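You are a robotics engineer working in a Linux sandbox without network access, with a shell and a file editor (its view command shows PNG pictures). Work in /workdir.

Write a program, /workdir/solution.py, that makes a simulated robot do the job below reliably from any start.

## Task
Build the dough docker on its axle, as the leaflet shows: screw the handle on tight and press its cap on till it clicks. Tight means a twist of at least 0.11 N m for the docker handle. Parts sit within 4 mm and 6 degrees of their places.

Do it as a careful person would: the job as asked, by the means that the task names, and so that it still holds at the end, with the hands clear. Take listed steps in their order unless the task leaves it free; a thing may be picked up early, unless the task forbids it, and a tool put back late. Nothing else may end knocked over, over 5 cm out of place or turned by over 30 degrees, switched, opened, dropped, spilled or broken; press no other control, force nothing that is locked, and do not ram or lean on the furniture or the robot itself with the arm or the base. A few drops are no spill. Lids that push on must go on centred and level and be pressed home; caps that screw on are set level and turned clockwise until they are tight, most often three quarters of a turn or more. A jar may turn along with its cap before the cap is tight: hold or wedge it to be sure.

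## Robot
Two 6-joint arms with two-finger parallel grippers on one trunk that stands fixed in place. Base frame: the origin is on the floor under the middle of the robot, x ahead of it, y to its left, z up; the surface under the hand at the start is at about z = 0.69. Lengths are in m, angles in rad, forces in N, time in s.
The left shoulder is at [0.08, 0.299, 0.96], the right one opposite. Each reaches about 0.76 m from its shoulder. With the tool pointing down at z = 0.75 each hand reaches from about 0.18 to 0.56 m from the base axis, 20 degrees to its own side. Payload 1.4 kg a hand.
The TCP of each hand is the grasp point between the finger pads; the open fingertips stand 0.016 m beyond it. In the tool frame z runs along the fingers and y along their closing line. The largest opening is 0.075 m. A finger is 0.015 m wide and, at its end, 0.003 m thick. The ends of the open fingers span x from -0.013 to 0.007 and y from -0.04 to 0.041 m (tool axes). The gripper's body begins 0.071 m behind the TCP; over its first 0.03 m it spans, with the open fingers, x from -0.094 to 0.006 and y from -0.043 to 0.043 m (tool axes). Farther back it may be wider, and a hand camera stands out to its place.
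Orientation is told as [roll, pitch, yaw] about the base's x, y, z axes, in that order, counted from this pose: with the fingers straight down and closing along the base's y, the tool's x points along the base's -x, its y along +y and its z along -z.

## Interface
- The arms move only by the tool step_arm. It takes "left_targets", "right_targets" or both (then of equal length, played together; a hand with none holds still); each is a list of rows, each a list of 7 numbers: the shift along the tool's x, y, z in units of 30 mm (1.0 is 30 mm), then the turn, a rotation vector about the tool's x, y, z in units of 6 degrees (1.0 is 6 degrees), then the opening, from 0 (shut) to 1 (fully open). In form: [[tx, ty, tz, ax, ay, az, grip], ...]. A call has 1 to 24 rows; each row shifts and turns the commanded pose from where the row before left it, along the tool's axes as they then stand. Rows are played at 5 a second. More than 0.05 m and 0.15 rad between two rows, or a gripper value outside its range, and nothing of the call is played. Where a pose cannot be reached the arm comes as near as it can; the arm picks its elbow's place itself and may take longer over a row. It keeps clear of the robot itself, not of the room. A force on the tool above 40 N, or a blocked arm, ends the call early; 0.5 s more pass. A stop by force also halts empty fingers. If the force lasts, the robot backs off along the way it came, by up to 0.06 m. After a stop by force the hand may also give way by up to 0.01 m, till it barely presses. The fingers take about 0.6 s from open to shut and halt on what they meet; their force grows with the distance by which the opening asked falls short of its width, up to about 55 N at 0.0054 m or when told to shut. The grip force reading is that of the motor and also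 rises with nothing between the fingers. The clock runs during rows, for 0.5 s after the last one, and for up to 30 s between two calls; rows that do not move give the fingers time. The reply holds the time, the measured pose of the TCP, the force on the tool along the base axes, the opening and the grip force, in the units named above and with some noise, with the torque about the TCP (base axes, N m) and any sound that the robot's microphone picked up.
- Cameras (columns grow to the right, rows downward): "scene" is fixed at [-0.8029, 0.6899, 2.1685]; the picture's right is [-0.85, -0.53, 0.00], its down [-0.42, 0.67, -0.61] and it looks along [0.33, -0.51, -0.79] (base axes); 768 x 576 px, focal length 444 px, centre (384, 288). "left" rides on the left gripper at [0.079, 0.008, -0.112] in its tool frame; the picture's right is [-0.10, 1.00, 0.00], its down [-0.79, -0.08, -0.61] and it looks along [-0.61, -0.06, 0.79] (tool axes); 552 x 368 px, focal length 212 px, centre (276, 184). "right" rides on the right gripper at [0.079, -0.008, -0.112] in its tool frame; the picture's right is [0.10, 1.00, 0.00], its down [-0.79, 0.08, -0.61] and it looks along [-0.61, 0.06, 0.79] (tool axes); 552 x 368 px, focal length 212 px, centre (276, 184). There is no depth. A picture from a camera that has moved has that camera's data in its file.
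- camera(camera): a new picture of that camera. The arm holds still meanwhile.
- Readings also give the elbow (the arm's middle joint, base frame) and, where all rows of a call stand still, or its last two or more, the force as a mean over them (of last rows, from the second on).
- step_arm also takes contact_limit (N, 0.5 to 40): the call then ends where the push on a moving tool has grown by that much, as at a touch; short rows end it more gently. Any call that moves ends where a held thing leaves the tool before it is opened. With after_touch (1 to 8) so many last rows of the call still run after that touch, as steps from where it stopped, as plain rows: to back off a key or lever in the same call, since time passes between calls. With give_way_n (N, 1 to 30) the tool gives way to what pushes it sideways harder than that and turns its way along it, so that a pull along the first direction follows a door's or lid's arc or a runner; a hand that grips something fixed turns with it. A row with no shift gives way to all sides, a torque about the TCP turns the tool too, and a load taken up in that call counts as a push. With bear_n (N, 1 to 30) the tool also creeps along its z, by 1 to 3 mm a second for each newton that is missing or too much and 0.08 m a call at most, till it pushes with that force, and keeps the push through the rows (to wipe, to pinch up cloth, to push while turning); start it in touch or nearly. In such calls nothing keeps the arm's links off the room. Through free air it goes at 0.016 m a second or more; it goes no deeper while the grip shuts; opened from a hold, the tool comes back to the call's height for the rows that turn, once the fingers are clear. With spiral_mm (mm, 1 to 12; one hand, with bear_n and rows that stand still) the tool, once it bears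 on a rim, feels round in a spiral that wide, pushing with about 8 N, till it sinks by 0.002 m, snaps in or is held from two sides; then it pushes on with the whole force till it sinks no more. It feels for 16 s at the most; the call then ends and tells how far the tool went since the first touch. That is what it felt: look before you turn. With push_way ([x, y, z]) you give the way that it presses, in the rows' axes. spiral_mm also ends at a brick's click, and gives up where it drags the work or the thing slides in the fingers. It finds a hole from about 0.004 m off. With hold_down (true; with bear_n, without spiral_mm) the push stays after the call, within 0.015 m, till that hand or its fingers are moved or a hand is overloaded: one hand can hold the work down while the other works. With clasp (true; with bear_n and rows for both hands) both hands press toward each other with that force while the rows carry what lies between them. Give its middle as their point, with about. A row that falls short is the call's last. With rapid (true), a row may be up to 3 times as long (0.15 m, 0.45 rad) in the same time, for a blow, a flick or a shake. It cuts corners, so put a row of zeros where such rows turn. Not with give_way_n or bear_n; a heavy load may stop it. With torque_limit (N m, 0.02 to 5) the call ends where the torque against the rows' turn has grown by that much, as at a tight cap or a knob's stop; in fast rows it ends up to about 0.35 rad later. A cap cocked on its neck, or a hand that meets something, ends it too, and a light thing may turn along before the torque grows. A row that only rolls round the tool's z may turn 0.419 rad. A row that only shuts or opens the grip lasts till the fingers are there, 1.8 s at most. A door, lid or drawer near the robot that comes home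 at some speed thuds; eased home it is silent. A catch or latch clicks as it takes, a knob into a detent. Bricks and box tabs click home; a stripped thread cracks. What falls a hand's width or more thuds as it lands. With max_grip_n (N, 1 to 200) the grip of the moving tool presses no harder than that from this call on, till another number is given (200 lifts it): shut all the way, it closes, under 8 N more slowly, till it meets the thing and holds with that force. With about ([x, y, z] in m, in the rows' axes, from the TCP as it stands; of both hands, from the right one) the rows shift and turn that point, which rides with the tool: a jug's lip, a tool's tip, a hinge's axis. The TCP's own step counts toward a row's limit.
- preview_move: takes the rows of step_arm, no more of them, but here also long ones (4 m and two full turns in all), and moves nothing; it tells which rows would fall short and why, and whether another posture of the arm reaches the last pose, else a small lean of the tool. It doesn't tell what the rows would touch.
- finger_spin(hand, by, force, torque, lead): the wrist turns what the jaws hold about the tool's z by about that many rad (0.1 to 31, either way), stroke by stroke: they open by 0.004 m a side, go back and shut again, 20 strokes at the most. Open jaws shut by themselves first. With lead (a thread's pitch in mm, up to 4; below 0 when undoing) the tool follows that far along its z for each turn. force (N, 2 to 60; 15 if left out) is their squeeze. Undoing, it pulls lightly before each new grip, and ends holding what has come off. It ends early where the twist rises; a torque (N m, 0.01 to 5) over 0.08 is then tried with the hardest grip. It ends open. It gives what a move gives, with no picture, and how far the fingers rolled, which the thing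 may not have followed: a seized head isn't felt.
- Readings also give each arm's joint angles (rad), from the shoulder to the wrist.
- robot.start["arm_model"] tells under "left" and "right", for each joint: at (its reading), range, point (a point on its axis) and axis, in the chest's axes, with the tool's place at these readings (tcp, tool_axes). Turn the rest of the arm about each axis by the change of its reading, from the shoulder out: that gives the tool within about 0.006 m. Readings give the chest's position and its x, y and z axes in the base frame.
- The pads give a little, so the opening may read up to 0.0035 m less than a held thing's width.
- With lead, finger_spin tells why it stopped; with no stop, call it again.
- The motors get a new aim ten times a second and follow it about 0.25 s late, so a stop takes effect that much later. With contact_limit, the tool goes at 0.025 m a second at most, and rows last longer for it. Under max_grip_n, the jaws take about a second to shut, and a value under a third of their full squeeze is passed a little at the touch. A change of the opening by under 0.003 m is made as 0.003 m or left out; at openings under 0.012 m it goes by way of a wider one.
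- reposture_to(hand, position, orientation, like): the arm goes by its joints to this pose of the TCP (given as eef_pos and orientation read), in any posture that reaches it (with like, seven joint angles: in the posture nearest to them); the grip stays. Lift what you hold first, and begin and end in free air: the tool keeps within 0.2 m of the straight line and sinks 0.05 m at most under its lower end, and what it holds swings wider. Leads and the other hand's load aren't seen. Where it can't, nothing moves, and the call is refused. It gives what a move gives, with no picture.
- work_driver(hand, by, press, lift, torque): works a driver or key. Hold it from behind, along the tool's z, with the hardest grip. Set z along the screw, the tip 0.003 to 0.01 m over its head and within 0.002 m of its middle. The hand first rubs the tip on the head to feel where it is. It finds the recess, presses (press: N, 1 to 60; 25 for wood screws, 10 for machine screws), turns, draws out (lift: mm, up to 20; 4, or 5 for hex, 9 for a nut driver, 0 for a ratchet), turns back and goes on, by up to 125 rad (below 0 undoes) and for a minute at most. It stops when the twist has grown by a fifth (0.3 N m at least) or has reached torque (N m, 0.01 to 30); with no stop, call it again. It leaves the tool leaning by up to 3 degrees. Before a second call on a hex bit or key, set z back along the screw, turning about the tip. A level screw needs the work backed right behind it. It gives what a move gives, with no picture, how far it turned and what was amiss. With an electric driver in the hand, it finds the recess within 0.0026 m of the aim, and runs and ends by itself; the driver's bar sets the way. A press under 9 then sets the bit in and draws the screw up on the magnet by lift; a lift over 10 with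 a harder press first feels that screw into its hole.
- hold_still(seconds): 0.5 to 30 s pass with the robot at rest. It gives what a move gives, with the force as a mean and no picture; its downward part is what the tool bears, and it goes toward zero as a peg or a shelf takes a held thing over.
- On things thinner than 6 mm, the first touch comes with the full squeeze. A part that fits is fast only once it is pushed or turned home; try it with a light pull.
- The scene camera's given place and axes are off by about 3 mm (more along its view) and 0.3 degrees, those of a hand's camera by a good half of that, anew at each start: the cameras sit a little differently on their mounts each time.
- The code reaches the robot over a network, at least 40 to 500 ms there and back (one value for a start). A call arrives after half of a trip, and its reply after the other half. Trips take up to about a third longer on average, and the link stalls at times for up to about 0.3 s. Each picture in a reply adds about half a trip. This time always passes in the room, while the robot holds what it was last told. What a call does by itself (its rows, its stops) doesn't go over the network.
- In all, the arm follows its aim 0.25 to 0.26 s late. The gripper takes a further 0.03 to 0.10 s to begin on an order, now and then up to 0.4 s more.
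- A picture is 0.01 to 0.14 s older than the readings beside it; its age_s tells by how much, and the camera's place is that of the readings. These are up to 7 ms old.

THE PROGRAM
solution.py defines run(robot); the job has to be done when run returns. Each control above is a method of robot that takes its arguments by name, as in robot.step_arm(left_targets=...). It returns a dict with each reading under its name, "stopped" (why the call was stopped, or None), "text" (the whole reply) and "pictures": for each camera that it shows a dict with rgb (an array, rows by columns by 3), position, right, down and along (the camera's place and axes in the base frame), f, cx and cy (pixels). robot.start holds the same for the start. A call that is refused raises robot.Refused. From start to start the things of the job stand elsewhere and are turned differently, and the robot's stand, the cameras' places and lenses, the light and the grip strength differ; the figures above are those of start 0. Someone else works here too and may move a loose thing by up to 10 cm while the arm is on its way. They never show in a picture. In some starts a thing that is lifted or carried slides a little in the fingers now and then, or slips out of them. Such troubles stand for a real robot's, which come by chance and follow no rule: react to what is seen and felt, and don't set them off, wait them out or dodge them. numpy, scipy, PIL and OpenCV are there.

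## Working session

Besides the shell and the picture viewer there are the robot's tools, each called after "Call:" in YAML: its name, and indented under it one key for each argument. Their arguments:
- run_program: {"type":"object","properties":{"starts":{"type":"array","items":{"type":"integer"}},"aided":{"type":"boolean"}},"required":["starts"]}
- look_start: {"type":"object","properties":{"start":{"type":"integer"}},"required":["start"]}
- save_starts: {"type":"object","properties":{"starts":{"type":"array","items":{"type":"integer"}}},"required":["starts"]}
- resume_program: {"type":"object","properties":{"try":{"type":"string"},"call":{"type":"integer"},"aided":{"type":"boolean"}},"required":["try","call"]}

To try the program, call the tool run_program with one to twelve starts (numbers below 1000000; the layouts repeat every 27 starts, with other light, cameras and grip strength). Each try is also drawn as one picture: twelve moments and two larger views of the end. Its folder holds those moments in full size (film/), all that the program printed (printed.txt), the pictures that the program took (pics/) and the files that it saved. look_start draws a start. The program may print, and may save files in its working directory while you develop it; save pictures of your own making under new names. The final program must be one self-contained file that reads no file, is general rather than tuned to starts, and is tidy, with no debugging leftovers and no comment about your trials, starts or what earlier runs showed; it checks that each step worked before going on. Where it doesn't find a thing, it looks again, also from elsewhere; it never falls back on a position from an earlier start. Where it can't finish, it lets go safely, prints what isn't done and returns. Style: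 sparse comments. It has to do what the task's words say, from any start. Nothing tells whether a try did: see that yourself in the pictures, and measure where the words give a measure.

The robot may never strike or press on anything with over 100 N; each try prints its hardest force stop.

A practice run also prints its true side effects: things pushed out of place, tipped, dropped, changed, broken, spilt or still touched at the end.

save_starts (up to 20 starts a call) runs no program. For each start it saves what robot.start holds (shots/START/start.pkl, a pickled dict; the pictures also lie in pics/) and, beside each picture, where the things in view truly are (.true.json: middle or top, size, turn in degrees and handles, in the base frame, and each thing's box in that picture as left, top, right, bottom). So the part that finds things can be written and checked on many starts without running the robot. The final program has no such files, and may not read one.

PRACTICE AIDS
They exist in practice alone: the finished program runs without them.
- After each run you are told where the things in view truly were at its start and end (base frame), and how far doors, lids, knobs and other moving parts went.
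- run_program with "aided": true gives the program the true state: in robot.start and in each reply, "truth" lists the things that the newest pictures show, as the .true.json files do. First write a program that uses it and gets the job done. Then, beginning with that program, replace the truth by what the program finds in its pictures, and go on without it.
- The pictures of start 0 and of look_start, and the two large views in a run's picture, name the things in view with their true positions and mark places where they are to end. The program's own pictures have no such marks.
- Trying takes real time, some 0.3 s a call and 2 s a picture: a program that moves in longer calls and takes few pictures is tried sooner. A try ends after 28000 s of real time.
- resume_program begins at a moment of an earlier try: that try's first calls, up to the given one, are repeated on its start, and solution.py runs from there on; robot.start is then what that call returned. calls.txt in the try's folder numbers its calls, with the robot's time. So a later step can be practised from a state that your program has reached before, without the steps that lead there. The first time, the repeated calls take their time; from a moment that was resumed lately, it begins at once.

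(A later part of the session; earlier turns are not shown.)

```bash
cd /workdir/dev; sed -n 740,1012p job.py; cat /tmp/t86.py; cat rec.py
```

```text
            if arm is self.left and arm.held.lean() < lean == self.lean_for(kind):
                self.shortfall += 0.03
            self.put(arm)
        raise Trouble(f'the {kind} could not be brought to the axle')

    def hover(self, yaw, top, aside):
        """Hold the thing over the axle, so far ahead and to the left of it, with its underside just over this height."""
        arm, eyes, held = self.left, self.eyes, self.left.held
        low, shift = top + half(held.kind) + 0.006, rot([0, 0, yaw]) @ np.r_[aside, 0]
        if norm(arm.place_of(held.p) - eyes.axis(low)) > 0.04:
            self.room.travel(arm, arm.solve(*held.carry(eyes.axis(low + 0.025), yaw)))
        else:
            self.rise(arm, 0.008 * UP)
            arm.move(*held.carry(eyes.axis(low + 0.025), yaw))
        eyes.look(arm)
        arm.move(*held.carry(eyes.axis(low) + shift, yaw), step=0.005)
        eyes.look(arm)
        aim = eyes.axis(top + half(held.kind)) + shift
        arm.centre(held.p, aim, 0.006)
        self.note('hover', aside, eyes.tip.p, self.truth(eyes.axis(0.81)))  #D
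        return aim

    def gauge(self, yaw, top):
        """Rest the held thing's rim on top of the axle; returns the height that the model gives for its underside there."""
        arm, held = self.left, self.left.held
        if arm.sink(held.p, self.hover(yaw, top, (0, RIMS[held.kind]))[2] - 0.009):
            self.map.loosen(self.eyes.tip)
            raise Trouble('the top of the axle was not felt')
        self.trace(arm, 'gauge')  #D
        touch = Touch(arm, held.p - half(held.kind) * held.axes[:, 2], top)
        self.note('gauged', touch.excess()[0] * 1e3)  #D
        if held.kind == 'flange':
            self.map.feel(touch)
        return top + touch.excess()[0]

    def mate(self, yaw, top, depth):
        """Slip the held thing over the top of the axle, at least this deep."""
        arm = self.left
        for aside in ((0, 0), (0.0025, 0), (-0.0025, 0), (0, 0.002), (0, -0.002), (0.005, 0), (-0.005, 0)):
            aim = self.hover(yaw, top, aside) - depth * UP
            free = arm.sink(arm.held.p, aim[2])
            self.trace(arm, 'mate')  #D
            if free:
                return aim
        self.map.loosen(self.eyes.tip)
        raise Trouble(f'the {arm.held.kind} does not go on')

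    def grasp(self, kind):
        """How the left hand means to hold a thing."""
        return Held(kind, grip_point(kind), tool(0, self.lean_for(kind)).T)

    def facing(self, grip):
        yaw = self.over_axle(grip)
        if yaw is None:
            raise Trouble('the hand cannot work on the axle')
        return yaw

    def watch(self, kind, z, turn=0.0):
        """Have the empty left hand stand just before the axle at this height."""
        arm, grip = self.left, self.grasp(kind)
        off = arm.place_of(grip.p) - self.eyes.axis(z)
        if turn or abs(norm(off[:2]) - 0.05) > 0.015 or abs(off[2]) > 0.02:
            yaw = self.facing(grip) + turn
            self.room.park(self.right)
            self.room.travel(arm, arm.solve(*grip.carry(self.eyes.axis(z) - 0.05 * heading(yaw), yaw)))

    def thread(self, yaw):
        """Put the held part over the tip and take it down as far as the hand can follow."""
        arm, held, eyes = self.left, self.left.held, self.eyes
        if eyes.top == COLLAR:
            self.gauge(yaw, TIP)
        aim = np.r_[self.mate(yaw, TIP, 0.01)[:2], max(eyes.top + half(held.kind) + 0.006, TIP - 0.062)]
        R = arm.pose()[1]
        arm.glide(aim - R @ held.p, R, step=0.004, pressing=True)
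        self.note('lower', aim[2], (arm.place_of(held.p) - aim) * 1e3, arm.force)  #D

    def threaded(self, kind, sure):
        """Whether the part is on; the shiny top flange is hard to see, so it also counts when it turns up nowhere else."""
        eyes, z = self.eyes, max(self.eyes.top + 0.025, TIP - 0.047)
        self.watch(kind, z)
        seen, known = eyes.stacked(self.left, kind), len(self.map.of(kind))
        if not seen and (eyes.last, kind) != ('wheel', 'flange'):
            with suppress(Trouble):
                self.watch(kind, z, -0.6)
                seen = eyes.stacked(self.left, kind)
            if not seen:
                self.left.upset.add(kind)
                return False
        if not (sure and seen) and (eyes.search(kind, max(known + 1, self.due[kind]), eyes.tip.p) or not (sure or seen)):
            return False
        eyes.top, eyes.last = eyes.top + 2 * half(kind), kind
        self.room.posts['stack'] = (eyes.tip.p, PIN_RADIUS, eyes.top)
        return True

    def swing(self, grip, z, yaw, **options):
        """Take the hand round the axle to this yaw; False where the twist stops it."""
        arm = self.left
        path, start = [arm.q], arm.yaw()
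        for turn in np.linspace(0, wrap(yaw - start), int(abs(wrap(yaw - start)) / 0.09) + 2)[1:]:
            path.append(arm.solve(*grip.carry(self.eyes.axis(z), start + turn), path[-1]))
            if path[-1] is None:
                raise Trouble('the hand cannot go round the axle')
        return arm.follow(path[1:], rest=2, **options)

    def seat_handle(self, yaw):
        arm = self.left
        aim = self.mate(yaw, self.gauge(yaw, TIP), 0.004)
        arm.sink(arm.held.p, aim[2] - 0.008)
        self.trace(arm, 'seat')  #D
        self.swing(arm.held, arm.place_of(arm.held.p)[2] - 0.001, yaw - np.pi / 2, pressing=True, torque_limit=TWIST)
        self.note('first stroke', arm.place_of(arm.held.p), arm.yaw(), arm.force, arm.torque)  #D

    def seated(self, kind, _, bottom=SEATED):
        for turn in (0.0, -0.8, -1.4):
            with suppress(Trouble):
                self.watch(kind, bottom + 0.05, turn)
            if self.eyes.mounted(self.left, bottom):
                self.note('seated', self.eyes.tip.p, self.eyes.tip.spin, self.truth(self.eyes.tip.p))  #D
                return True
        return False

    def tighten(self):
        """Turn the handle by quarter turns until the twist stops the hand, and stops a short trial stroke too."""
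        arm, eyes, grip = self.left, self.eyes, self.grasp('handle')
        first, z, stops = self.facing(grip), SEATED + 0.034, 0
        yaw = snap('handle', first - np.pi / 4 + 0.15, eyes.tip.spin)
        p, R = grip.carry(eyes.axis(z), yaw)
        arm.grip = opening('handle') / OPENING
        self.room.travel(arm, arm.solve(p - 0.05 * heading(yaw) + 0.015 * UP, R))
        arm.move(p, R)
        for _ in range(40):
            arm.centre(CLASP, eyes.axis(z), within=0.003)
            arm.jaws(0, max_grip_n=35)
            if abs(arm.width - WIDTHS['handle']) > 0.003:
                raise Trouble('the handle was not gripped well')
            start = arm.yaw()
            goal = start - 0.4 if stops else min(first - np.pi / 2, start - 0.3)
            # A handle that stays behind wedges the jaws apart.
            free = self.swing(grip, z, goal, pressing=True, torque_limit=TWIST) and arm.width < WIDTHS['handle'] + 0.0018
            self.turned += start - arm.yaw()
            stops = 0 if free else stops + 1
            self.note('stroke', start, arm.yaw(), stops, (arm.place_of(CLASP) - eyes.axis(z)) * 1e3, arm.width, arm.force, arm.torque)  #D
            arm.release(opening('handle'))
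            if stops >= (2 if self.turned > 6 * np.pi else 4):
                return
            self.swing(grip, z, snap('handle', first - np.pi / 4 + 0.15, arm.yaw()))
        raise Trouble('the handle does not get tight')

    def seat_cap(self, yaw):
        arm = self.left
        self.clicks = arm.clicks
        try:
            self.mate(yaw, self.gauge(yaw, CROWN), 0.003)
            arm.push(15)
        except Trouble:
            if arm.clicks == self.clicks:
                raise
        self.note('pushed', arm.clicks - self.clicks, arm.place_of(PINCH), arm.force)  #D

    def capped(self, kind, _):
        """Whether the cap has clicked, if need be under a harder push of the fingertips."""
        arm, eyes = self.left, self.eyes
        tips = Held(kind, FINGERTIPS, self.grasp(kind).axes)
        self.room.posts['axle'] = (eyes.tip.p, 0.018, CROWN + 0.006)
        arm.shoot(); self.note('cap', self.truth(self.eyes.axis(CROWN)))  #D
        for force in (15, 19, 23):
            if arm.clicks > self.clicks:
                break
            p, R = tips.carry(eyes.axis(CROWN + 0.012), self.facing(tips))
            arm.grip = 0.0
            self.room.travel(arm, arm.solve(p + 0.02 * UP, R))
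            eyes.look(arm)
            arm.move(p, R, step=0.005)
            arm.centre(FINGERTIPS, eyes.axis(CROWN + 0.004), 0.006)
            arm.push(force)
            self.note('pressed', arm.clicks - self.clicks, arm.place_of(FINGERTIPS), arm.force)  #D
            arm.move(p + 0.02 * UP, R)
        return arm.clicks > self.clicks

    def recover(self):
        """Get both hands empty and into free air."""
        for arm in self.arms:
            p, R = arm.pose()
            close = self.eyes.tip and norm((p - self.eyes.tip.p)[:2]) < 0.035
            if arm.held:
                clear = self.room.posts['axle'][2] + half(arm.held.kind) + 0.025 if close else BOARD + half(arm.held.kind) + 0.04
                if p[2] < clear:
                    self.rise(arm, (clear + 0.013 - p[2]) * UP)
                self.put(arm)
            elif close:
                if arm.grip < 0.01:
                    arm.release(0.052)
                arm.move(p - 0.05 * heading(arm.yaw()) + 0.015 * UP, R)
            elif p[2] < BOARD + 0.06:
                arm.release(arm.width + 0.008 if arm.grip < 0.01 and arm.width > 0.01 else max(arm.width, 0.015))
                self.rise(arm)

    def attempt(self, step, *what):
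        """Free the hands and do a step, again where it goes wrong."""
        for _ in range(8):
            try:
                self.recover()
                return step(*what)
            except (Trouble, ValueError, cv2.error) as trouble:
                self.note('TROUBLE', trouble)  #D
                if not isinstance(trouble, Trouble): import traceback; self.note('Error', traceback.format_exc())  #D
                last = trouble
                if isinstance(trouble, Dropped):
                    self.lost.append((trouble.kind, trouble.place))
        raise last

    def bring(self, kind, place):
        """Fetch a thing, place it on the axle and let go; False where it slips out there before that."""
        yaw = self.fetch(kind)
        try:
            place(yaw)
        except Dropped as trouble:
            if norm((trouble.place - self.eyes.tip.p)[:2]) > 0.04:
                raise
            self.note('DROPPED', trouble, self.left.place_of(PINCH))  #D
            return False
        self.left.release(opening(kind))
        return True

    def fit(self, kind, place, check):
        for _ in range(4):
            if self.attempt(check, kind, self.attempt(self.bring, kind, place)):
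                self.due[kind] -= 1
                self.todo.pop(0)
                return
            self.note('TROUBLE check failed', kind)  #D
            self.lost.append((kind, self.eyes.tip.p))
        raise Trouble(f'the {kind} does not stay on the axle')

    def build(self):
        self.attempt(self.eyes.survey)
        for m in self.map.marks: self.note('mark', m.kind, m.hits, m.p, m.spin, self.truth(m.p))  #D
        self.lost += [(kind, self.eyes.tip.p) for kind in self.due]
        with suppress(Trouble):
            self.attempt(self.clear_block)
        self.note('CLEARED')  #D
        for kind in STACK:
            self.fit(kind, self.thread, self.threaded)
        self.fit('handle', self.seat_handle, self.seated)
        self.attempt(self.tighten)
        if not self.attempt(self.seated, 'handle', True, SHOULDER):
            raise Trouble('the handle is not seen on the axle')
        self.todo.pop(0)
        self.fit('cap', self.seat_cap, self.capped)

    def retire(self):
        """Set down what is held and take both hands away."""
        for arm in self.arms:
            try:
                self.attempt(self.room.park, arm)
            except Trouble:
                if arm.held:
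                    arm.sink(arm.held.p, BOARD - 0.01)
                    arm.release(OPENING)
                self.attempt(self.room.park, arm)


def run(robot):
    robot = Rec(robot)  #D
    job = Job(robot)
    for stage in (job.build, job.retire):
        try:
            stage()
        except Exception as trouble:
            print(f'Stopped: {trouble}.')
            import traceback; robot.note(traceback.format_exc())  #D
    print('Not done: ' + ', '.join(job.todo) + '.' if job.todo else 'The docker is built.')
    robot.note('END', job.todo); robot.save(); print(' ' * 2500)  #D
import glob,re,numpy as np,collections
S=collections.defaultdict(list)
for d in sorted(glob.glob('runs/03[3-9]_*')+glob.glob('runs/04[0-7]_*')):
    try: L=open(d+'/notes.txt').read().splitlines()
    except: continue
    prev=''
    for l in L:
        a=re.search(r'\[(\d+)\] +held ([\d.]+) \[(.*?)\].* w ([\d.]+) TRUE (\w+) d=\[(.*?)\] yaw \S+ tilt (\S+)',l)
        if a:
            v=np.array(a[3].split(),float); w=float(a[4]); k=a[5]
            if k in('ring','wheel','flange','cap'):
                S[k].append((v[0],float(a[2])))
                if abs(v[0])>3.5 and float(a[2])<0.93: print(d[5:],a[1],k,'misfit',a[2],'d',v[:2].round(1),'w',w,'true d',a[6],'tilt',a[7],'| prev',prev)
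        t=re.search(r'TRUE (\w+) d=\[(.*?)\]',l)
        if t and not l.split()[1].startswith('hover'): prev=t[1]+' '+t[2]
for k,v in S.items():
    v=np.array(v); print(k,len(v),np.percentile(v[:,0],[0.5,5,50,95,99.5]).round(1),np.percentile(v[:,1],[5,50,95]))


import pickle, time
class Rec:
    def __init__(s, robot):
        s._r=robot; s.start=robot.start; s.Refused=robot.Refused; s.log=[('start',{},robot.start)]; s.n=0; s.out=open('notes.txt','w')
    def __getattr__(s,n):
        f=getattr(s._r,n)
        def g(**kw):
            r=f(**kw); s.n+=1; k=dict(r)
            if r.get('pictures'):
                k['pictures']={a:dict(c,rgb=cv2.imencode('.png',c['rgb'])[1]) for a,c in r['pictures'].items()}
            if 'truth' in r and r['truth']: s.truth=r['truth']
            s.log.append((n,kw,k))
            if r.get('stopped'): s.note('STOP',n,r['stopped'])
            extra=[l for l in r.get('text','').split('\n') if l and not l.startswith(('clock','left_','right_','chest','left joints','right joints'))]
            extra=[l for l in extra if any(w in l for w in ('heard','short','stopped','left the','meet'))]
            if extra and n!='camera': s.note('TEXT',n,' | '.join(extra))
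            return r
        return g
    def note(s,*a):
        with np.printoptions(precision=4,suppress=True,linewidth=200):
            print('[%d]'%s.n,*[round(float(x),4) if isinstance(x,(float,np.floating)) else x for x in a],file=s.out,flush=True)
    def truth_near(s,p):
        T=s.__dict__.get('truth') or s.start.get('truth')
        if not T: return ''
        t=min(T,key=lambda t:norm(p-t['centre']))
        return 'TRUE %s d=%s yaw %s tilt %s'%(t['name'].split()[-1],((p-t['centre'])*1e3).round(1),t['yaw'],t['tilt'])
    def save(s):
        pickle.dump(s.log,open('log.pkl','wb'))
```

```bash
cd /workdir/dev; cat map.py; cat /tmp/t80.py
```

```text
class Picture:
    """A hand camera's picture with the pose that the arm's model gives for it."""

    FINGER = np.array([[.0045, 0, .017], [-.002, 0, .017], [.0045, .003, .017], [.005, .011, -.012], [.005, 0, -.012],
                       [-.016, 0, -.008], [-.016, .011, -.008], [.005, .028, -.034], [.005, 0, -.06],
                       [-.012, .038, -.06], [-.06, 0, -.06], [.005, .02, -.06]])

    def __init__(self, shot, arm, q):
        self.rgb = shot['rgb'].astype(np.float32)
        self.f, self.centre = shot['f'], np.array([shot['cx'], shot['cy']]) - 0.5
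        self.arm, self.q, self.play = arm, q, arm.play.copy()
        self.seen, self.settled = [], False
        self.place()
        self.free = self.unmasked(arm.width)

    @cached_property
    def edges(self):
        light = np.log(self.rgb + 8)
        return np.tanh((light - smooth(light, self.free, 2.5)) / 0.15) * self.free[..., None]

    @cached_property
    def slopes(self):
        fields = np.dstack([np.log(self.rgb + 8).mean(2), 2 * warmth(self.rgb)])
        return np.dstack(np.gradient(cv2.GaussianBlur(fields, (0, 0), 0.6), axis=(1, 0)))

    def forget(self):
        self.rgb = self.edges = self.slopes = self.free = None

    def place(self):
        self.tcp, self.tool, self.J, self.p, self.R, self.terms = self.arm.model(self.q, self.play)

    def unmasked(self, width):
        mask = np.zeros(self.rgb.shape[:2], np.uint8)
        for sign in (-1, 1):
            uv = self.pixels(self.tcp + ((self.FINGER + [0, width / 2, 0]) * [1, sign, 1]) @ self.tool.T)
            for part in (uv[:7], uv[3:]):
                cv2.fillConvexPoly(mask, cv2.convexHull(np.round(part).astype(np.int32)), 1)
        mask[255:, 105:460] = 1
        return cv2.dilate(mask, np.ones((7, 7), np.uint8)) == 0

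    def hide(self, points):
        if ((points - self.p) @ self.R[:, 2]).min() > 0.01:
            hull = cv2.convexHull(np.round(np.clip(self.pixels(points), -9999, 9999)).astype(np.int32))
            self.free = cv2.fillConvexPoly(self.free.astype(np.uint8), hull, 0) > 0

    def pixels(self, points):
        X = (np.asarray(points) - self.p) @ self.R
        return self.centre + self.f * X[..., :2] / np.maximum(X[..., 2:], 1e-3)

    def rays(self, uv):
        uv = (np.asarray(uv, float) - self.centre) / self.f
        return np.concatenate([uv, np.ones_like(uv[..., :1])], -1) @ self.R.T

    def hit(self, uv, z):
        d = self.rays(uv)
        return self.p + d * ((z - self.p[2]) / d[..., 2:])

    def shows(self, points):
        u, v = np.moveaxis(np.round(self.pixels(points)).astype(int), -1, 0)
        height, width = self.free.shape
        inside = (u >= 0) & (u < width) & (v >= 0) & (v < height)
        return inside & self.free[v % height, u % width]

    def colour_at(self, points):
        u, v = np.moveaxis(np.round(self.pixels(points)).astype(int), -1, 0)
        height, width = self.free.shape
        return self.rgb[v % height, u % width]

    def warmth_at(self, points):
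        return warmth(self.colour_at(points))


class Mark:
    """A thing's place in the map."""

    def __init__(self, kind, p, spread):
        self.kind, self.p = kind, np.array(p, float)
        self.prior, self.spread = self.p.copy(), np.array(spread, float)
        self.here, self.up, self.spin, self.hits, self.failures = True, np.eye(3), 0.0, 0, 0
        self.upturned, self.over = False, None

    @property
    def on_side(self):
        return self.up[2, 2] < 0.5


class Touch:
    """A point of the tool that bears on something of known height."""

    def __init__(self, arm, point, z):
        self.arm, self.q, self.play, self.point, self.z = arm, arm.q, arm.play.copy(), point, z

    def excess(self):
        """How much too high the arm's model has the point, and how that changes with its terms."""
        p, R, *_, terms = self.arm.model(self.q, self.play)
        return (p + R @ self.point)[2] - self.z, np.r_[UP, cross(R @ self.point, UP)] @ terms[:, :-6]


class Map:
    """Fits both arms' error terms and all marks to every picture and touch so far."""

    JITTER, PLUMB = 0.0012, 0.0007

    def __init__(self, arms):
        self.arms, self.marks, self.pictures, self.touches = arms, [], [], []
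        self.cover = np.eye(2 * Arm.TERMS)

    def add(self, kind, p, spread=(0.05, 0.05, 2e-4)):
        mark = Mark(kind, p, spread)
        mark.column = len(self.cover)
        self.marks.append(mark)
        self.cover = np.pad(self.cover, (0, 3))
        self.cover[-3:, -3:] = np.diag(mark.spread ** 2)
        return mark

    def of(self, kind):
        return [m for m in self.marks if m.kind == kind and m.here]

    def record(self, picture, mark, find):
        picture.seen.append((mark, find.uv, 0.6 if isinstance(find, Outline) else 0.1 + 0.55 * find.misfit))
        mark.hits += 1
        if mark.kind in PERIODS:
            mark.spin = find.spin

    def loosen(self, mark):
        """Let a mark find its place anew."""
        mark.prior, mark.hits = mark.p.copy(), 0
        for picture in self.pictures:
            picture.seen = [seen for seen in picture.seen if seen[0] is not mark]
        self.adjust()

    def keep(self, picture):
        self.pictures.append(picture)
        self.adjust(3 if len(self.pictures) < 15 else 1)

    def feel(self, touch):
        """Take a touch in, unless it is far off; returns the height that the model still has too much there."""
        if abs(touch.excess()[0]) > 0.008:
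            return 0.0
        self.touches.append(touch)
        self.adjust(2)
        return touch.excess()[0]

    def expect(self, picture, marks):
        """Pixels of the marks, their change with all unknowns, and the scatter from the joints' jitter."""
        P = np.array([m.p for m in marks])
        X = (P - picture.p) @ picture.R
        D = picture.f / X[:, 2, None, None] * (picture.R.T[:2] - X[:, :2, None] / X[:, 2, None, None] * picture.R[:, 2])
        by_twist = np.concatenate([-D, cross(D, (P - picture.tcp)[:, None])], 2).reshape(-1, 6)
        A = np.zeros((2 * len(marks), len(self.cover)))
        first = self.arms.index(picture.arm) * Arm.TERMS
        A[:, first:first + Arm.TERMS] = by_twist @ picture.terms
        for i, mark in enumerate(marks):
            A[2 * i:2 * i + 2, mark.column:mark.column + 3] = D[i]
        jitter = self.JITTER * by_twist @ picture.J
        return picture.pixels(P).ravel(), A, jitter @ jitter.T

    def adjust(self, rounds=1):
        for _ in range(rounds):
            spread = np.concatenate([np.ones(2 * Arm.TERMS)] + [m.spread for m in self.marks])
            H = np.diag(spread ** -2.0)
            g = -np.concatenate([a.theta for a in self.arms] + [m.p - m.prior for m in self.marks]) / spread ** 2
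            for picture in self.pictures:
                if not picture.seen:
                    continue
                picture.place()
                marks, uv, sigma = zip(*picture.seen)
                expected, A, jitter = self.expect(picture, marks)
                error, noise = np.ravel(uv) - expected, np.repeat(sigma, 2) ** 2
                rest = noise * np.linalg.solve(jitter + np.diag(noise), error)
                picture.error = error  #D
                if picture.settled:
                    noise = noise * np.repeat(1 + (rest ** 2 / noise).reshape(-1, 2).sum(1) / 8, 2)
                picture.settled = True
                weighted = np.linalg.solve(jitter + np.diag(noise), A).T
                H += weighted @ A
                g += weighted @ error
            for touch in self.touches:
                excess, row = touch.excess()
                terms = self.arms.index(touch.arm) * Arm.TERMS + np.arange(len(row))
                weighted = row / (0.0005 ** 2 + excess ** 2 / 16)
                H[np.ix_(terms, terms)] += np.outer(weighted, row)
                g[terms] -= weighted * excess
            for mark in self.marks:
                if mark.over:
                    plumb = np.eye(2, len(g), mark.column) - np.eye(2, len(g), mark.over.column)
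                    H += plumb.T @ plumb / self.PLUMB ** 2
                    g -= (mark.p - mark.over.p)[:2] @ plumb / self.PLUMB ** 2
            self.cover = np.linalg.inv(H)
            step = self.cover @ g
            for i, arm in enumerate(self.arms):
                arm.theta = arm.theta + step[i * Arm.TERMS:(i + 1) * Arm.TERMS]
            for mark in self.marks:
                mark.p += step[mark.column:mark.column + 3]
        for picture in self.pictures[-20:]:
            picture.place()

    def match(self, picture, finds):
        """Pairs of find and mark that agree with one another and with what is known."""
        marks = [m for m in self.marks if m.here and (m.p - picture.p) @ picture.R[:, 2] > 0.03]
        if not marks or not finds:
            return {}
        expected, A, jitter = self.expect(picture, marks)
        cover = A @ self.cover @ A.T + 4 * jitter + np.eye(len(A))
        uv = np.array([f.uv for f in finds])
        alike = np.array([[f.kind == m.kind for m in marks] for f in finds])
        index = np.arange(len(marks))

        def gaps(mean, cover, allowed):
            blocks = cover.reshape(len(marks), 2, len(marks), 2)[index, :, index]
            d = uv[:, None] - mean.reshape(-1, 2)
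            return np.where(allowed, np.einsum('fmi,mij,fmj->fm', d, np.linalg.inv(blocks), d), np.inf)

        def grow(i, j):
            mean, C, allowed, pairs, score = expected, cover, alike.copy(), {}, 0.0
            gap = gaps(mean, C, allowed)
            while gap[i, j] < 25:
                pairs[i], score = marks[j], score + 30 - gap[i, j]
                allowed[i], allowed[:, j] = False, False
                two = slice(2 * j, 2 * j + 2)
                gain = C[:, two] @ np.linalg.inv(C[two, two])
                mean, C = mean + gain @ (uv[i] - mean[two]), C - gain @ C[two] + 1e-6 * np.eye(len(C))
                gap = gaps(mean, C, allowed)
                i, j = np.unravel_index(gap.argmin(), gap.shape)
            return score, pairs

        first = gaps(expected, cover, alike)
        seeds = [np.unravel_index(k, first.shape) for k in np.argsort(first, axis=None)[:40]]
        return max((grow(i, j) for i, j in seeds), key=lambda result: result[0])[1]
"""t80.py RUN STARTRUN: survey of a final-build run, offline."""
import sys,glob,json,pickle,numpy as np,cv2,os
np.set_printoptions(precision=4,suppress=True,linewidth=200)
run=glob.glob('/workdir/runs/'+sys.argv[1])[0]
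start=pickle.load(open(glob.glob('/workdir/runs/'+sys.argv[2])[0]+'/log.pkl','rb'))[0][2]
os.chdir('/tmp')
G={'__name__':'s'}; exec(open('/workdir/solution.py').read(),G); globals().update({k:v for k,v in G.items() if not k.startswith('__') and k!='run'})
fs=sorted(glob.glob(run+'/pics/*.json'),key=lambda f:int(f.split('/')[-1].split('_')[0]))[3:]
class R: pass
r=R(); r.start=start; r.Refused=Exception
def note(*a): print('   ',*[round(float(x),4) if isinstance(x,(float,np.floating)) else x for x in a])
r.note=note
def tn(p):
    t=min(start['truth'],key=lambda t:norm(p-t['centre'])); return '%s d=%s'%(t['name'].split()[-1],((p-t['centre'])*1e3).round(1))
r.truth_near=tn
job=Job(r); it=iter(fs)
def shoot(arm):
    f=next(it); j=json.load(open(f)); print(f.split('/')[-1]); assert arm.side in f
    shot={k:np.array(v) if isinstance(v,list) else v for k,v in j.items()}; shot['rgb']=cv2.imread(f[:-4]+'png')[...,::-1]
    Rr=camera_axes(shot)@arm.eye_axes.T; p=shot['position']-Rr@arm.eye
    out=p-arm.base
    q,_=arm.invert(p,Rr,np.array([np.arctan2(out[1],out[0])*arm.axes[0,2],0.7,1.4,0.8,1.57,0]),arm.chain,0.0)
    arm.play=np.clip(arm.play+(q-arm.q)/0.003,-1,1); arm.q=q
    return Picture(shot,arm,q)
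Arm.shoot=shoot; Room.travel=lambda *a,**k:None; Room.park=lambda *a,**k:None
job.eyes.survey()
for m in job.map.marks: note('mark',m.kind,m.hits,m.p,tn(m.p))
for p in job.map.pictures: print([(m.kind[:3],) + tuple(e.round(1).tolist()) for (m,_,_),e in zip(p.seen,p.error.reshape(-1,2))])
if len(sys.argv)>3: exec(open(sys.argv[3]).read())
```

```bash
cd /workdir/dev; cat core.py
```

```text
"""Build the dough docker: thread flanges, wheels and spacers on the axle, screw the handle on, press the cap home."""
import itertools
from collections import Counter
from contextlib import suppress
from functools import cached_property

import cv2
import numpy as np
from scipy.spatial.transform import Rotation

# Height of the board's top, and half its depth and length.
BOARD, BOARD_HALF = 0.702, np.array([0.19, 0.42])
# Heights of the block's top, the axle's collar, its shoulder and its tip.
BLOCK, COLLAR, SHOULDER, TIP = BOARD + np.array([0.045, 0.0725, 0.205, 0.217])
UP = np.array([0.0, 0.0, 1.0])
DOWN = np.diag([-1.0, 1.0, -1.0])
OPENING, TOUCH, BUMP = 0.075, 4.0, 10.0


class Trouble(Exception):
    """A step did not work."""


class Dropped(Trouble):
    """The held thing is gone."""

    def __init__(self, kind, place):
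        super().__init__(f'the {kind} slipped out of the fingers')
        self.kind, self.place = kind, place


def rot(v):
    return cv2.Rodrigues(np.asarray(v, float))[0]


def turn_of(R):
    return Rotation.from_matrix(R).as_rotvec()


def cross(a, b):
    return a[..., [1, 2, 0]] * b[..., [2, 0, 1]] - a[..., [2, 0, 1]] * b[..., [1, 2, 0]]


def norm(v):
    return np.linalg.norm(v, axis=-1)


def wrap(angle, period=2 * np.pi):
    return (angle + period / 2) % period - period / 2


def heading(yaw):
    return np.array([np.cos(yaw), np.sin(yaw), 0.0])


def bearing(arm, p):
    return np.arctan2(*(p - arm.base)[1::-1])


def tool(yaw, lean, roll=0.0):
    """Tool axes with the fingers leaning toward the heading; without roll their closing line is level."""
    return rot([0, 0, yaw]) @ rot([roll, 0, 0]) @ rot([0, -lean, 0]) @ DOWN


def camera_axes(shot):
    u, _, v = np.linalg.svd(np.array([shot['right'], shot['down'], shot['along']]).T)
    return u @ v


class Arm:
    """One arm: its kinematics, a learnt model of where the hand truly is, and moves that lead the joints' friction."""

    JOINTS = [0, 1, 3, 4, 5, 6]
    # A sliding joint trails its command by FRICTION and by STRAIN for each N m of load, give or take SCATTER.
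    FRICTION = np.array([5.2, 4.5, 8.7, 14.5, 12, 12.8]) * 1e-3
    STRAIN = np.array([0, 2.5, 1.25, 0, 0, 0]) * 1e-3
    SAG = np.array([0, -0.3, -0.7, -1, 0, 0]) * 1e-3
    SCATTER = np.array([3, 3.8, 5.3, 5.5, 3.8, 4]) * 1e-3
    DRIFT = np.diag(np.repeat([5e-5, 1.2e-4], 3) ** 2)
    BACKLASH = np.array([-2.2, -1.2, 0, -0.8, -2.7, -3.3]) * 1e-3
    LEVERS = np.array([1, 1, 1, 0.2, 0.2, 0.2])
    TERMS = 54

    def __init__(self, robot, side):
        self.robot, self.side = robot, side
        start = robot.start
        model = start['arm_model'][side]
        chest, origin = np.array(start['chest axes']).T, np.array(start['chest position'])
        self.zero = np.array(model['at'])[self.JOINTS]
        self.limits = np.array(model['range'])[self.JOINTS]
        self.points = np.array(model['point'])[self.JOINTS] @ chest.T + origin
        axes = np.array(model['axis'])[self.JOINTS] @ chest.T
        self.axes = axes / norm(axes)[:, None]
        self.tcp = chest @ np.array(model['tcp']) + origin
        self.tcp_axes = rot(turn_of(chest @ np.array(model['tool_axes']).T))
        shot = start['pictures'][side]
        self.eye = (np.array(shot['position']) - self.tcp) @ self.tcp_axes
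        self.eye_axes = self.tcp_axes.T @ camera_axes(shot)
        self.base = self.points[0]
        self.theta, self.middle, self.bite = np.zeros(self.TERMS), 0.0, 0.0007
        self.q, self.play = self.zero.copy(), np.zeros(6)
        self.grip, self.held, self.covered, self.clicks, self.upset = 1.0, None, [None], 0, set()
        self.read(start)
        self.restart(0.005)
        self.trace = []  #D

    def restart(self, spread=0.02):
        """Take the command to be about where the arm is."""
        self.anchor, _, J, _ = self.chain(self.q)
        self.aim, self.doubt = self.q, J @ J.T * spread ** 2

    def chain(self, q):
        """Tool pose, Jacobian and joint places for the readings q."""
        R, t = np.eye(3), np.zeros(3)
        points, axes = np.empty((6, 3)), np.empty((6, 3))
        for i in range(6):
            points[i], axes[i] = R @ self.points[i] + t, R @ self.axes[i]
            R = R @ rot(self.axes[i] * (q[i] - self.zero[i]))
            t = points[i] - R @ self.points[i]
        p = R @ self.tcp + t
        return p, R @ self.tcp_axes, np.vstack([cross(axes, p - points).T, axes.T]), points

    @staticmethod
    def load(p, R, J, P):
        """The torque of the arm's weight on each joint."""
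        masses = np.array([1.0, 1.0, 0.4, 0.35, 0.6])
        centres = np.array([(P[1] + P[2]) / 2, (P[2] + P[3]) / 2, P[4], P[5], p + R @ [-0.04, 0, -0.09]])
        arms = np.triu(np.ones((6, 6)))[:, 1:, None] * (centres - P[:, None])
        return 9.81 * (J[3:].T * cross(masses @ arms, -UP)).sum(1)

    def lead(self, q, way):
        """How far the command lies ahead of joints that slide this way."""
        load = self.load(*self.chain(q))
        return way * (self.FRICTION + self.STRAIN * np.abs(load)) + self.SAG * load

    def model(self, q, play=0.0):
        """True tool pose, Jacobian, true camera pose and that pose's change with each learnt term."""
        load = self.load(*self.chain(q))
        swing = q - [0, 0.7, 1.4, 0.8, 1.57, 0]
        terms = np.array([np.full(6, 0.04), 0.01 * load, 0.002 * play * np.ones(6), 0.015 * swing, 0.01 * swing ** 2])
        p, R, J, P = self.chain(q + self.BACKLASH * play + (terms * self.theta[:30].reshape(5, 6)).sum(0))
        links = np.array([P[2] - P[1], P[3] - P[2], p - P[3]])
        eye, eye_axes = p + R @ self.eye, R @ self.eye_axes
        shifts = np.vstack([0.008 * np.eye(3), 0.003 * R.T, 0.007 * links])
        turns = np.vstack([0.012 * np.eye(3), 0.012 * R.T, 0.03 * links])
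        pivots = np.vstack([[P[0]] * 3, [p] * 3, P[1:4]])
        body = np.vstack([np.hstack([shifts, 0 * shifts]), np.hstack([cross(turns, p - pivots), turns])]).T
        spin = 0.003 * eye_axes.T
        mount = np.vstack([np.hstack([0.0015 * eye_axes.T, 0 * spin]), np.hstack([cross(spin, p - eye), spin])]).T
        twist = body @ self.theta[30:48]
        p, R = p + twist[:3], rot(twist[3:]) @ R
        eye_axes = R @ self.eye_axes
        eye = p + R @ self.eye + 0.0015 * eye_axes @ self.theta[48:51]
        eye_axes = eye_axes @ rot(0.003 * self.theta[51:])
        return p + self.middle * R[:, 1], R, J, eye, eye_axes, np.hstack([J * row for row in terms] + [body, mount])

    def pose(self):
        return self.model(self.q, self.play)[:2]

    def place_of(self, point):
        p, R = self.pose()
        return p + R @ point

    def yaw(self):
        R = self.pose()[1]
        return np.arctan2(-R[0, 1], R[1, 1])

    def invert(self, p, R, q, forward, margin):
        q = np.array(q, float)
        low, high = self.limits[:, 0] + margin, self.limits[:, 1] - margin
        low[2] = 0.35
        for _ in range(25):
            at, axes, J = forward(q)[:3]
            error = self.LEVERS * np.r_[p - at, cv2.Rodrigues(R @ axes.T)[0].ravel()]
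            if norm(error) < 2e-5:
                break
            J = J * self.LEVERS[:, None]
            step = J.T @ np.linalg.solve(J @ J.T + 2e-5 * np.eye(6), error)
            moved = np.clip(q + step * min(1, 0.5 / np.abs(step).max()), low, high)
            if np.abs(moved - q).max() < 2e-5:
                break
            q = moved
        return q, norm(error)

    def solve(self, p, R, seed=None):
        """Readings that truly put the hand at this pose, or None."""
        if seed is None:
            out = p - self.base
            seed = np.array([np.arctan2(out[1], out[0]) * self.axes[0, 2], 0.7, 1.4, 0.8, 1.57, 0])
            seed, miss = self.invert(p, R, seed, self.chain, 0.0)
            if miss > 0.02:
                return None
        q, miss = self.invert(p, R, seed, self.model, 0.04)
        return q if miss < 3e-4 and q[2] > 0.42 else None

    def ease(self, q):
        """How far a posture is from a stretched elbow and from the joints' limits, scaled like a clearance."""
        if q is None:
            return -1.0
        return min(0.08 * (q[2] - 0.5), 0.2 * (np.min([q - self.limits[:, 0], self.limits[:, 1] - q]) - 0.05))

    def blend(self, p, R):
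        """The coarse joint readings, refined by a reading of the tool's pose."""
        at, axes, J, _ = self.chain(self.joints)
        J = J * self.LEVERS[:, None]
        return self.joints + np.linalg.solve(J.T @ J + 0.02 * np.eye(6), J.T @ (self.LEVERS * np.r_[p - at, turn_of(R @ axes.T)]))

    def read(self, reply):
        side = self.side
        self.joints = np.array(reply[side + '_joint angles'])[self.JOINTS]
        q = self.blend(reply[side + '_eef_pos'], Rotation.from_euler('xyz', reply[side + '_orientation']).as_matrix() @ DOWN)
        self.play = np.clip(self.play + (q - self.q) / 0.003, -1, 1)
        self.q, self.reply = q, reply
        self.width = reply[side + '_width']
        self.force = np.array(reply[side + '_contact_force'])
        self.torque = np.array(reply[side + '_ft_torque'])  #D

    def rows(self, aims, grip):
        """step_arm rows that take the commanded pose through these joint aims."""
        rows, last = [], self.aim
        p, R = self.chain(last)[:2]
        for aim in aims:
            at, axes = self.chain(aim)[:2]
            parts = int(max(norm(at - p) / 0.04, norm(turn_of(R.T @ axes)) / 0.13)) + 1
            for k in range(1, parts + 1):
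                at, axes = self.chain(last + (aim - last) * k / parts)[:2]
                rows.append([*map(float, (at - p) @ R / 0.03), *map(float, turn_of(R.T @ axes) / np.radians(6)), grip])
                p, R = at, axes
            last = aim
        return rows

    def send(self, rows, **options):
        for first in range(0, len(rows), 24):
            try:
                self.read(self.robot.step_arm(**{self.side + '_targets': rows[first:first + 24]}, **options))
            except self.robot.Refused as refusal:
                raise Trouble(f'a move was refused ({refusal})') from None
            self.clicks += any('heard' in line and ('snap' in line or 'click' in line) for line in self.reply['text'].splitlines())
            stopped = self.reply['stopped'] or 'out of reach' in self.reply['text']
            if stopped:
                self.restart()
            if self.held and self.width < 0.6 * WIDTHS[self.held.kind]:
                kind, self.held = self.held.kind, None
                self.upset.add(kind)
                raise Dropped(kind, self.pose()[0])
            if stopped:
                return False
        return True

    def follow(self, path, rest=3, idle=0.0, pressing=False, **options):
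        """Take the readings along a joint path; the command runs ahead of each joint by its friction."""
        aims, last, turned, way = [], self.q, self.q, np.full(6, idle)
        for q in path:
            ahead = np.where(np.abs(q - last) > 3e-4, np.sign(q - last), way)
            turned, way = np.where(ahead * way < 0, last, turned), ahead
            if not aims:
                start = last + self.lead(last, way)
                aims += [(self.aim + start) / 2, start] * bool(((start - self.aim) * way).max() > 0.006)
            aims.append(q + self.lead(q, way))
            last = q
        rows, self.aim = self.rows(aims + aims[-1:] * rest, self.grip), aims[-1]
        if not self.send(rows, **options):
            return False
        moved = self.q - turned
        self.learn(np.sign(moved) * (np.abs(moved) > 0.004) * (not pressing and self.force[2] < TOUCH), len(rows))
        return True

    def learn(self, way, rows):
        """Joints that have slid lie at the edge of their friction, which tells how far the commanded pose has drifted."""
        p, _, J, _ = self.chain(self.aim)
        carry, by_joint, slid = np.eye(6), np.linalg.inv(J), way != 0
        carry[:3, 3:] = cross(np.eye(3), p - self.anchor).T
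        doubt, H = carry @ self.doubt @ carry.T + rows * self.DRIFT, by_joint[slid]
        gain = doubt @ H.T @ np.linalg.inv(H @ doubt @ H.T + np.diag(self.SCATTER[slid] ** 2))
        self.error = np.where(slid, self.aim - self.q - self.lead(self.q, way), np.nan)  #D
        self.aim = self.aim - by_joint @ gain @ (self.aim - self.q - self.lead(self.q, way))[slid]
        self.anchor, self.doubt = p, doubt - gain @ H @ doubt

    def line(self, p, R, step=0.008, seed=None):
        """Joint path along the straight line from the present true pose, or None."""
        q = self.q if seed is None else seed
        at, axes = self.model(q)[:2]
        turn = turn_of(R @ axes.T)
        count = int(max(norm(p - at) / step, norm(turn) / (5 * step))) + 1
        path = []
        for k in np.arange(1, count + 1) / count:
            q = self.solve(at + k * (p - at), rot(k * turn) @ axes, q)
            if q is None:
                return None
            path.append(q)
        return path

    def glide(self, p, R, step=0.008, **options):
        path = self.line(p, R, step)
        if path is None:
            raise Trouble('a place is out of reach')
        return self.follow(path, **options)

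    def move(self, p, R, step=0.008):
        """Go straight to a pose in free air."""
        for _ in range(3):
            if not self.glide(p, R, step) or norm(self.force) > BUMP:
                raise Trouble('the hand was stopped')
            if norm(self.pose()[0] - p) < 0.008:
                break
        if norm(self.pose()[0] - p) > 0.02:
            raise Trouble('the hand falls short')

    def rates(self, point, q):
        """Where a point of the tool is, and how it moves with each joint."""
        p, R, J = self.model(q, self.play)[:3]
        return p + R @ point, J[:3] + cross(J[3:].T, R @ point).T

    def sweep(self, q):
        """How far the fingers go ahead, to their left and up for each unit that the shoulder lifts them."""
        _, R, J, _ = self.chain(q)
        return J[:3, 1] @ rot([0, 0, np.arctan2(-R[0, 1], R[1, 1])]) / J[2, 1]

    def nudge(self, *steps, **options):
        """Turn waist, shoulder and elbow by these small steps, one after the other."""
        path = [self.q]
        for step in filter(np.any, steps):
            path += list(path[-1] + np.linspace(0, np.r_[step, 0, 0, 0], int(np.abs(step).max() / 0.008) + 2)[1:])
        if not self.follow(path[1:], rest=1, **options):
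            raise Trouble('the hand was stopped')

    def centre(self, point, aim, above=0.0, within=0.001):
        """Set waist and elbow so that the shoulder swings a point of the tool through the aim, and wait so far above it."""
        kick = np.zeros(3)
        for _ in range(12):
            before, step = self.q, np.zeros(3)
            for _ in range(3):
                at, J = self.rates(point, before + np.r_[step, 0, 0, 0])
                step += np.linalg.solve(J[:, :3], aim - at)
            levers = norm((J[:2, :3] - np.outer(J[:2, 1] / J[2, 1], J[2, :3])).T)
            self.trace.append('(%.1f %.1f %.1f)' % (*(1e3 * step * levers)[::2], 1e3 * (self.place_of(point) - aim)[2]))  #D
            step *= np.abs(step) * levers > within * np.array([0.8, 1, 1])
            low = aim[2] + above - self.place_of(point)[2] - J[2, 2] * step[2]
            step[1] = low / J[2, 1] * (not -0.002 - 0.3 * above < low < 0.0015)
            if not step.any():
                break
            if step[1] and abs(J[2, 2] * step[2]) > 0.008:
                # Either joint may stick, so the hand is not lowered on the strength of an unchecked lift.
                step *= [0, 1, 0] if low > 0 else [1, 0, 1]
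            stride = step + kick * (kick * step > 0)
            self.nudge(*[stride * [0, 1, 0], stride * [1, 0, 1]][::1 if low > 0 else -1])
            kick = ((self.q - before)[:3] * np.sign(step) < 0.002) * (kick + 0.003 * np.sign(step)) * (step != 0)

    def sink(self, point, z, via=None):
        """Lower a point of the tool by the shoulder, the wrist braced; False where it comes to bear above z."""
        start, lag, skid, limit = self.q, np.zeros(3), 0.0, 0.009 + 0.3 * self.lead(self.q, 1)[1]
        for _ in range(25):
            (at, J), before = self.rates(point, self.q), self.q
            if at[2] < z:
                return True
            if lag[1] > limit or skid > 0.001 or J[2, 3:] @ (before - start)[3:] > 0.0006:
                break
            step = np.array([0, np.clip((z - at[2]) / J[2, 1], lag[1] + 0.005, limit + 0.006), 0])
            if via is not None:
                # The shoulder's swing draws the point in; down to via the elbow makes up for that.
                want = np.linalg.solve(J[:, :3], np.r_[via[:2], max(via[2], at[2] - 0.002)] - at)
                step[1:] = lag[1] + max(want[1], 0.006), min(want[2] + lag[2], -0.0005) * (want[2] < -0.002)
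            self.nudge(step, idle=-0.5 * np.sign(J[2]) * [0, 0, 1, 1, 0, 0], pressing=True)
            lag = np.where(step != 0, np.maximum(step + (before - self.q)[:3], [0, 0, -1]), lag)
            moved = self.place_of(point) - at
            skid += (moved[2] > -0.0005 and not step[2]) * max(moved @ heading(bearing(self, at)), 0)
            self.trace.append('%.1f/%.0f,%.0f/%.1f/[%.1f]' % (1e3 * (self.place_of(point)[2] - z), *1e3 * lag[1:], self.force[2], 1e3 * (self.place_of(point) - (at if via is None else via)) @ heading(bearing(self, at))))  #D
        return False

    def lower(self, point, aim, above, within, steep=True):
        """Bring a point of the tool down through the aim from so far above it; False where it comes to bear."""
        sweep, via = self.sweep(self.q), None
        self.trace.append('slant %.2f drift %.2f' % (norm(sweep[:2]), sweep[1]))  #D
        if steep and (norm(sweep[:2]) > 1 or abs(sweep[1]) * above > 0.004):
            via = aim + 0.0015 * rot([0, 0, self.yaw()]) @ sweep / norm(sweep[:2])
            self.centre(point, np.r_[via[:2], aim[2] + above], 0.0, within)
        else:
            self.centre(point, aim, above, within)
        return self.sink(point, aim[2] - 0.007, via)

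    def fingertip(self):
        """The lowest corner of the fingers, in the tool's frame."""
        corners = np.vstack([(Picture.FINGER[:3] + [0, self.width / 2, 0]) * [1, sign, 1] for sign in (-1, 1)])
        return corners[np.argmin(corners @ self.pose()[1][2])]

    def push(self, force):
        """Press straight down with this force, then ease off."""
        for newtons in (force, 1):
            way = [float(x) for x in -self.pose()[1][2]]
            self.send([[0.0] * 6 + [self.grip]] * 8, bear_n=newtons, push_way=way)
        self.restart()

    def jaws(self, width, **options):
        self.grip = float(np.clip(width / OPENING, 0, 1))
        self.send([[0.0] * 6 + [self.grip]] * 2, **options)

    def release(self, width):
        self.held = None
        self.jaws(width)

    def shoot(self):
        shot = self.robot.camera(camera=self.side)['pictures'][self.side]
        R = camera_axes(shot) @ self.eye_axes.T
        return Picture(shot, self, self.blend(shot['position'] - R @ self.eye, R))
```

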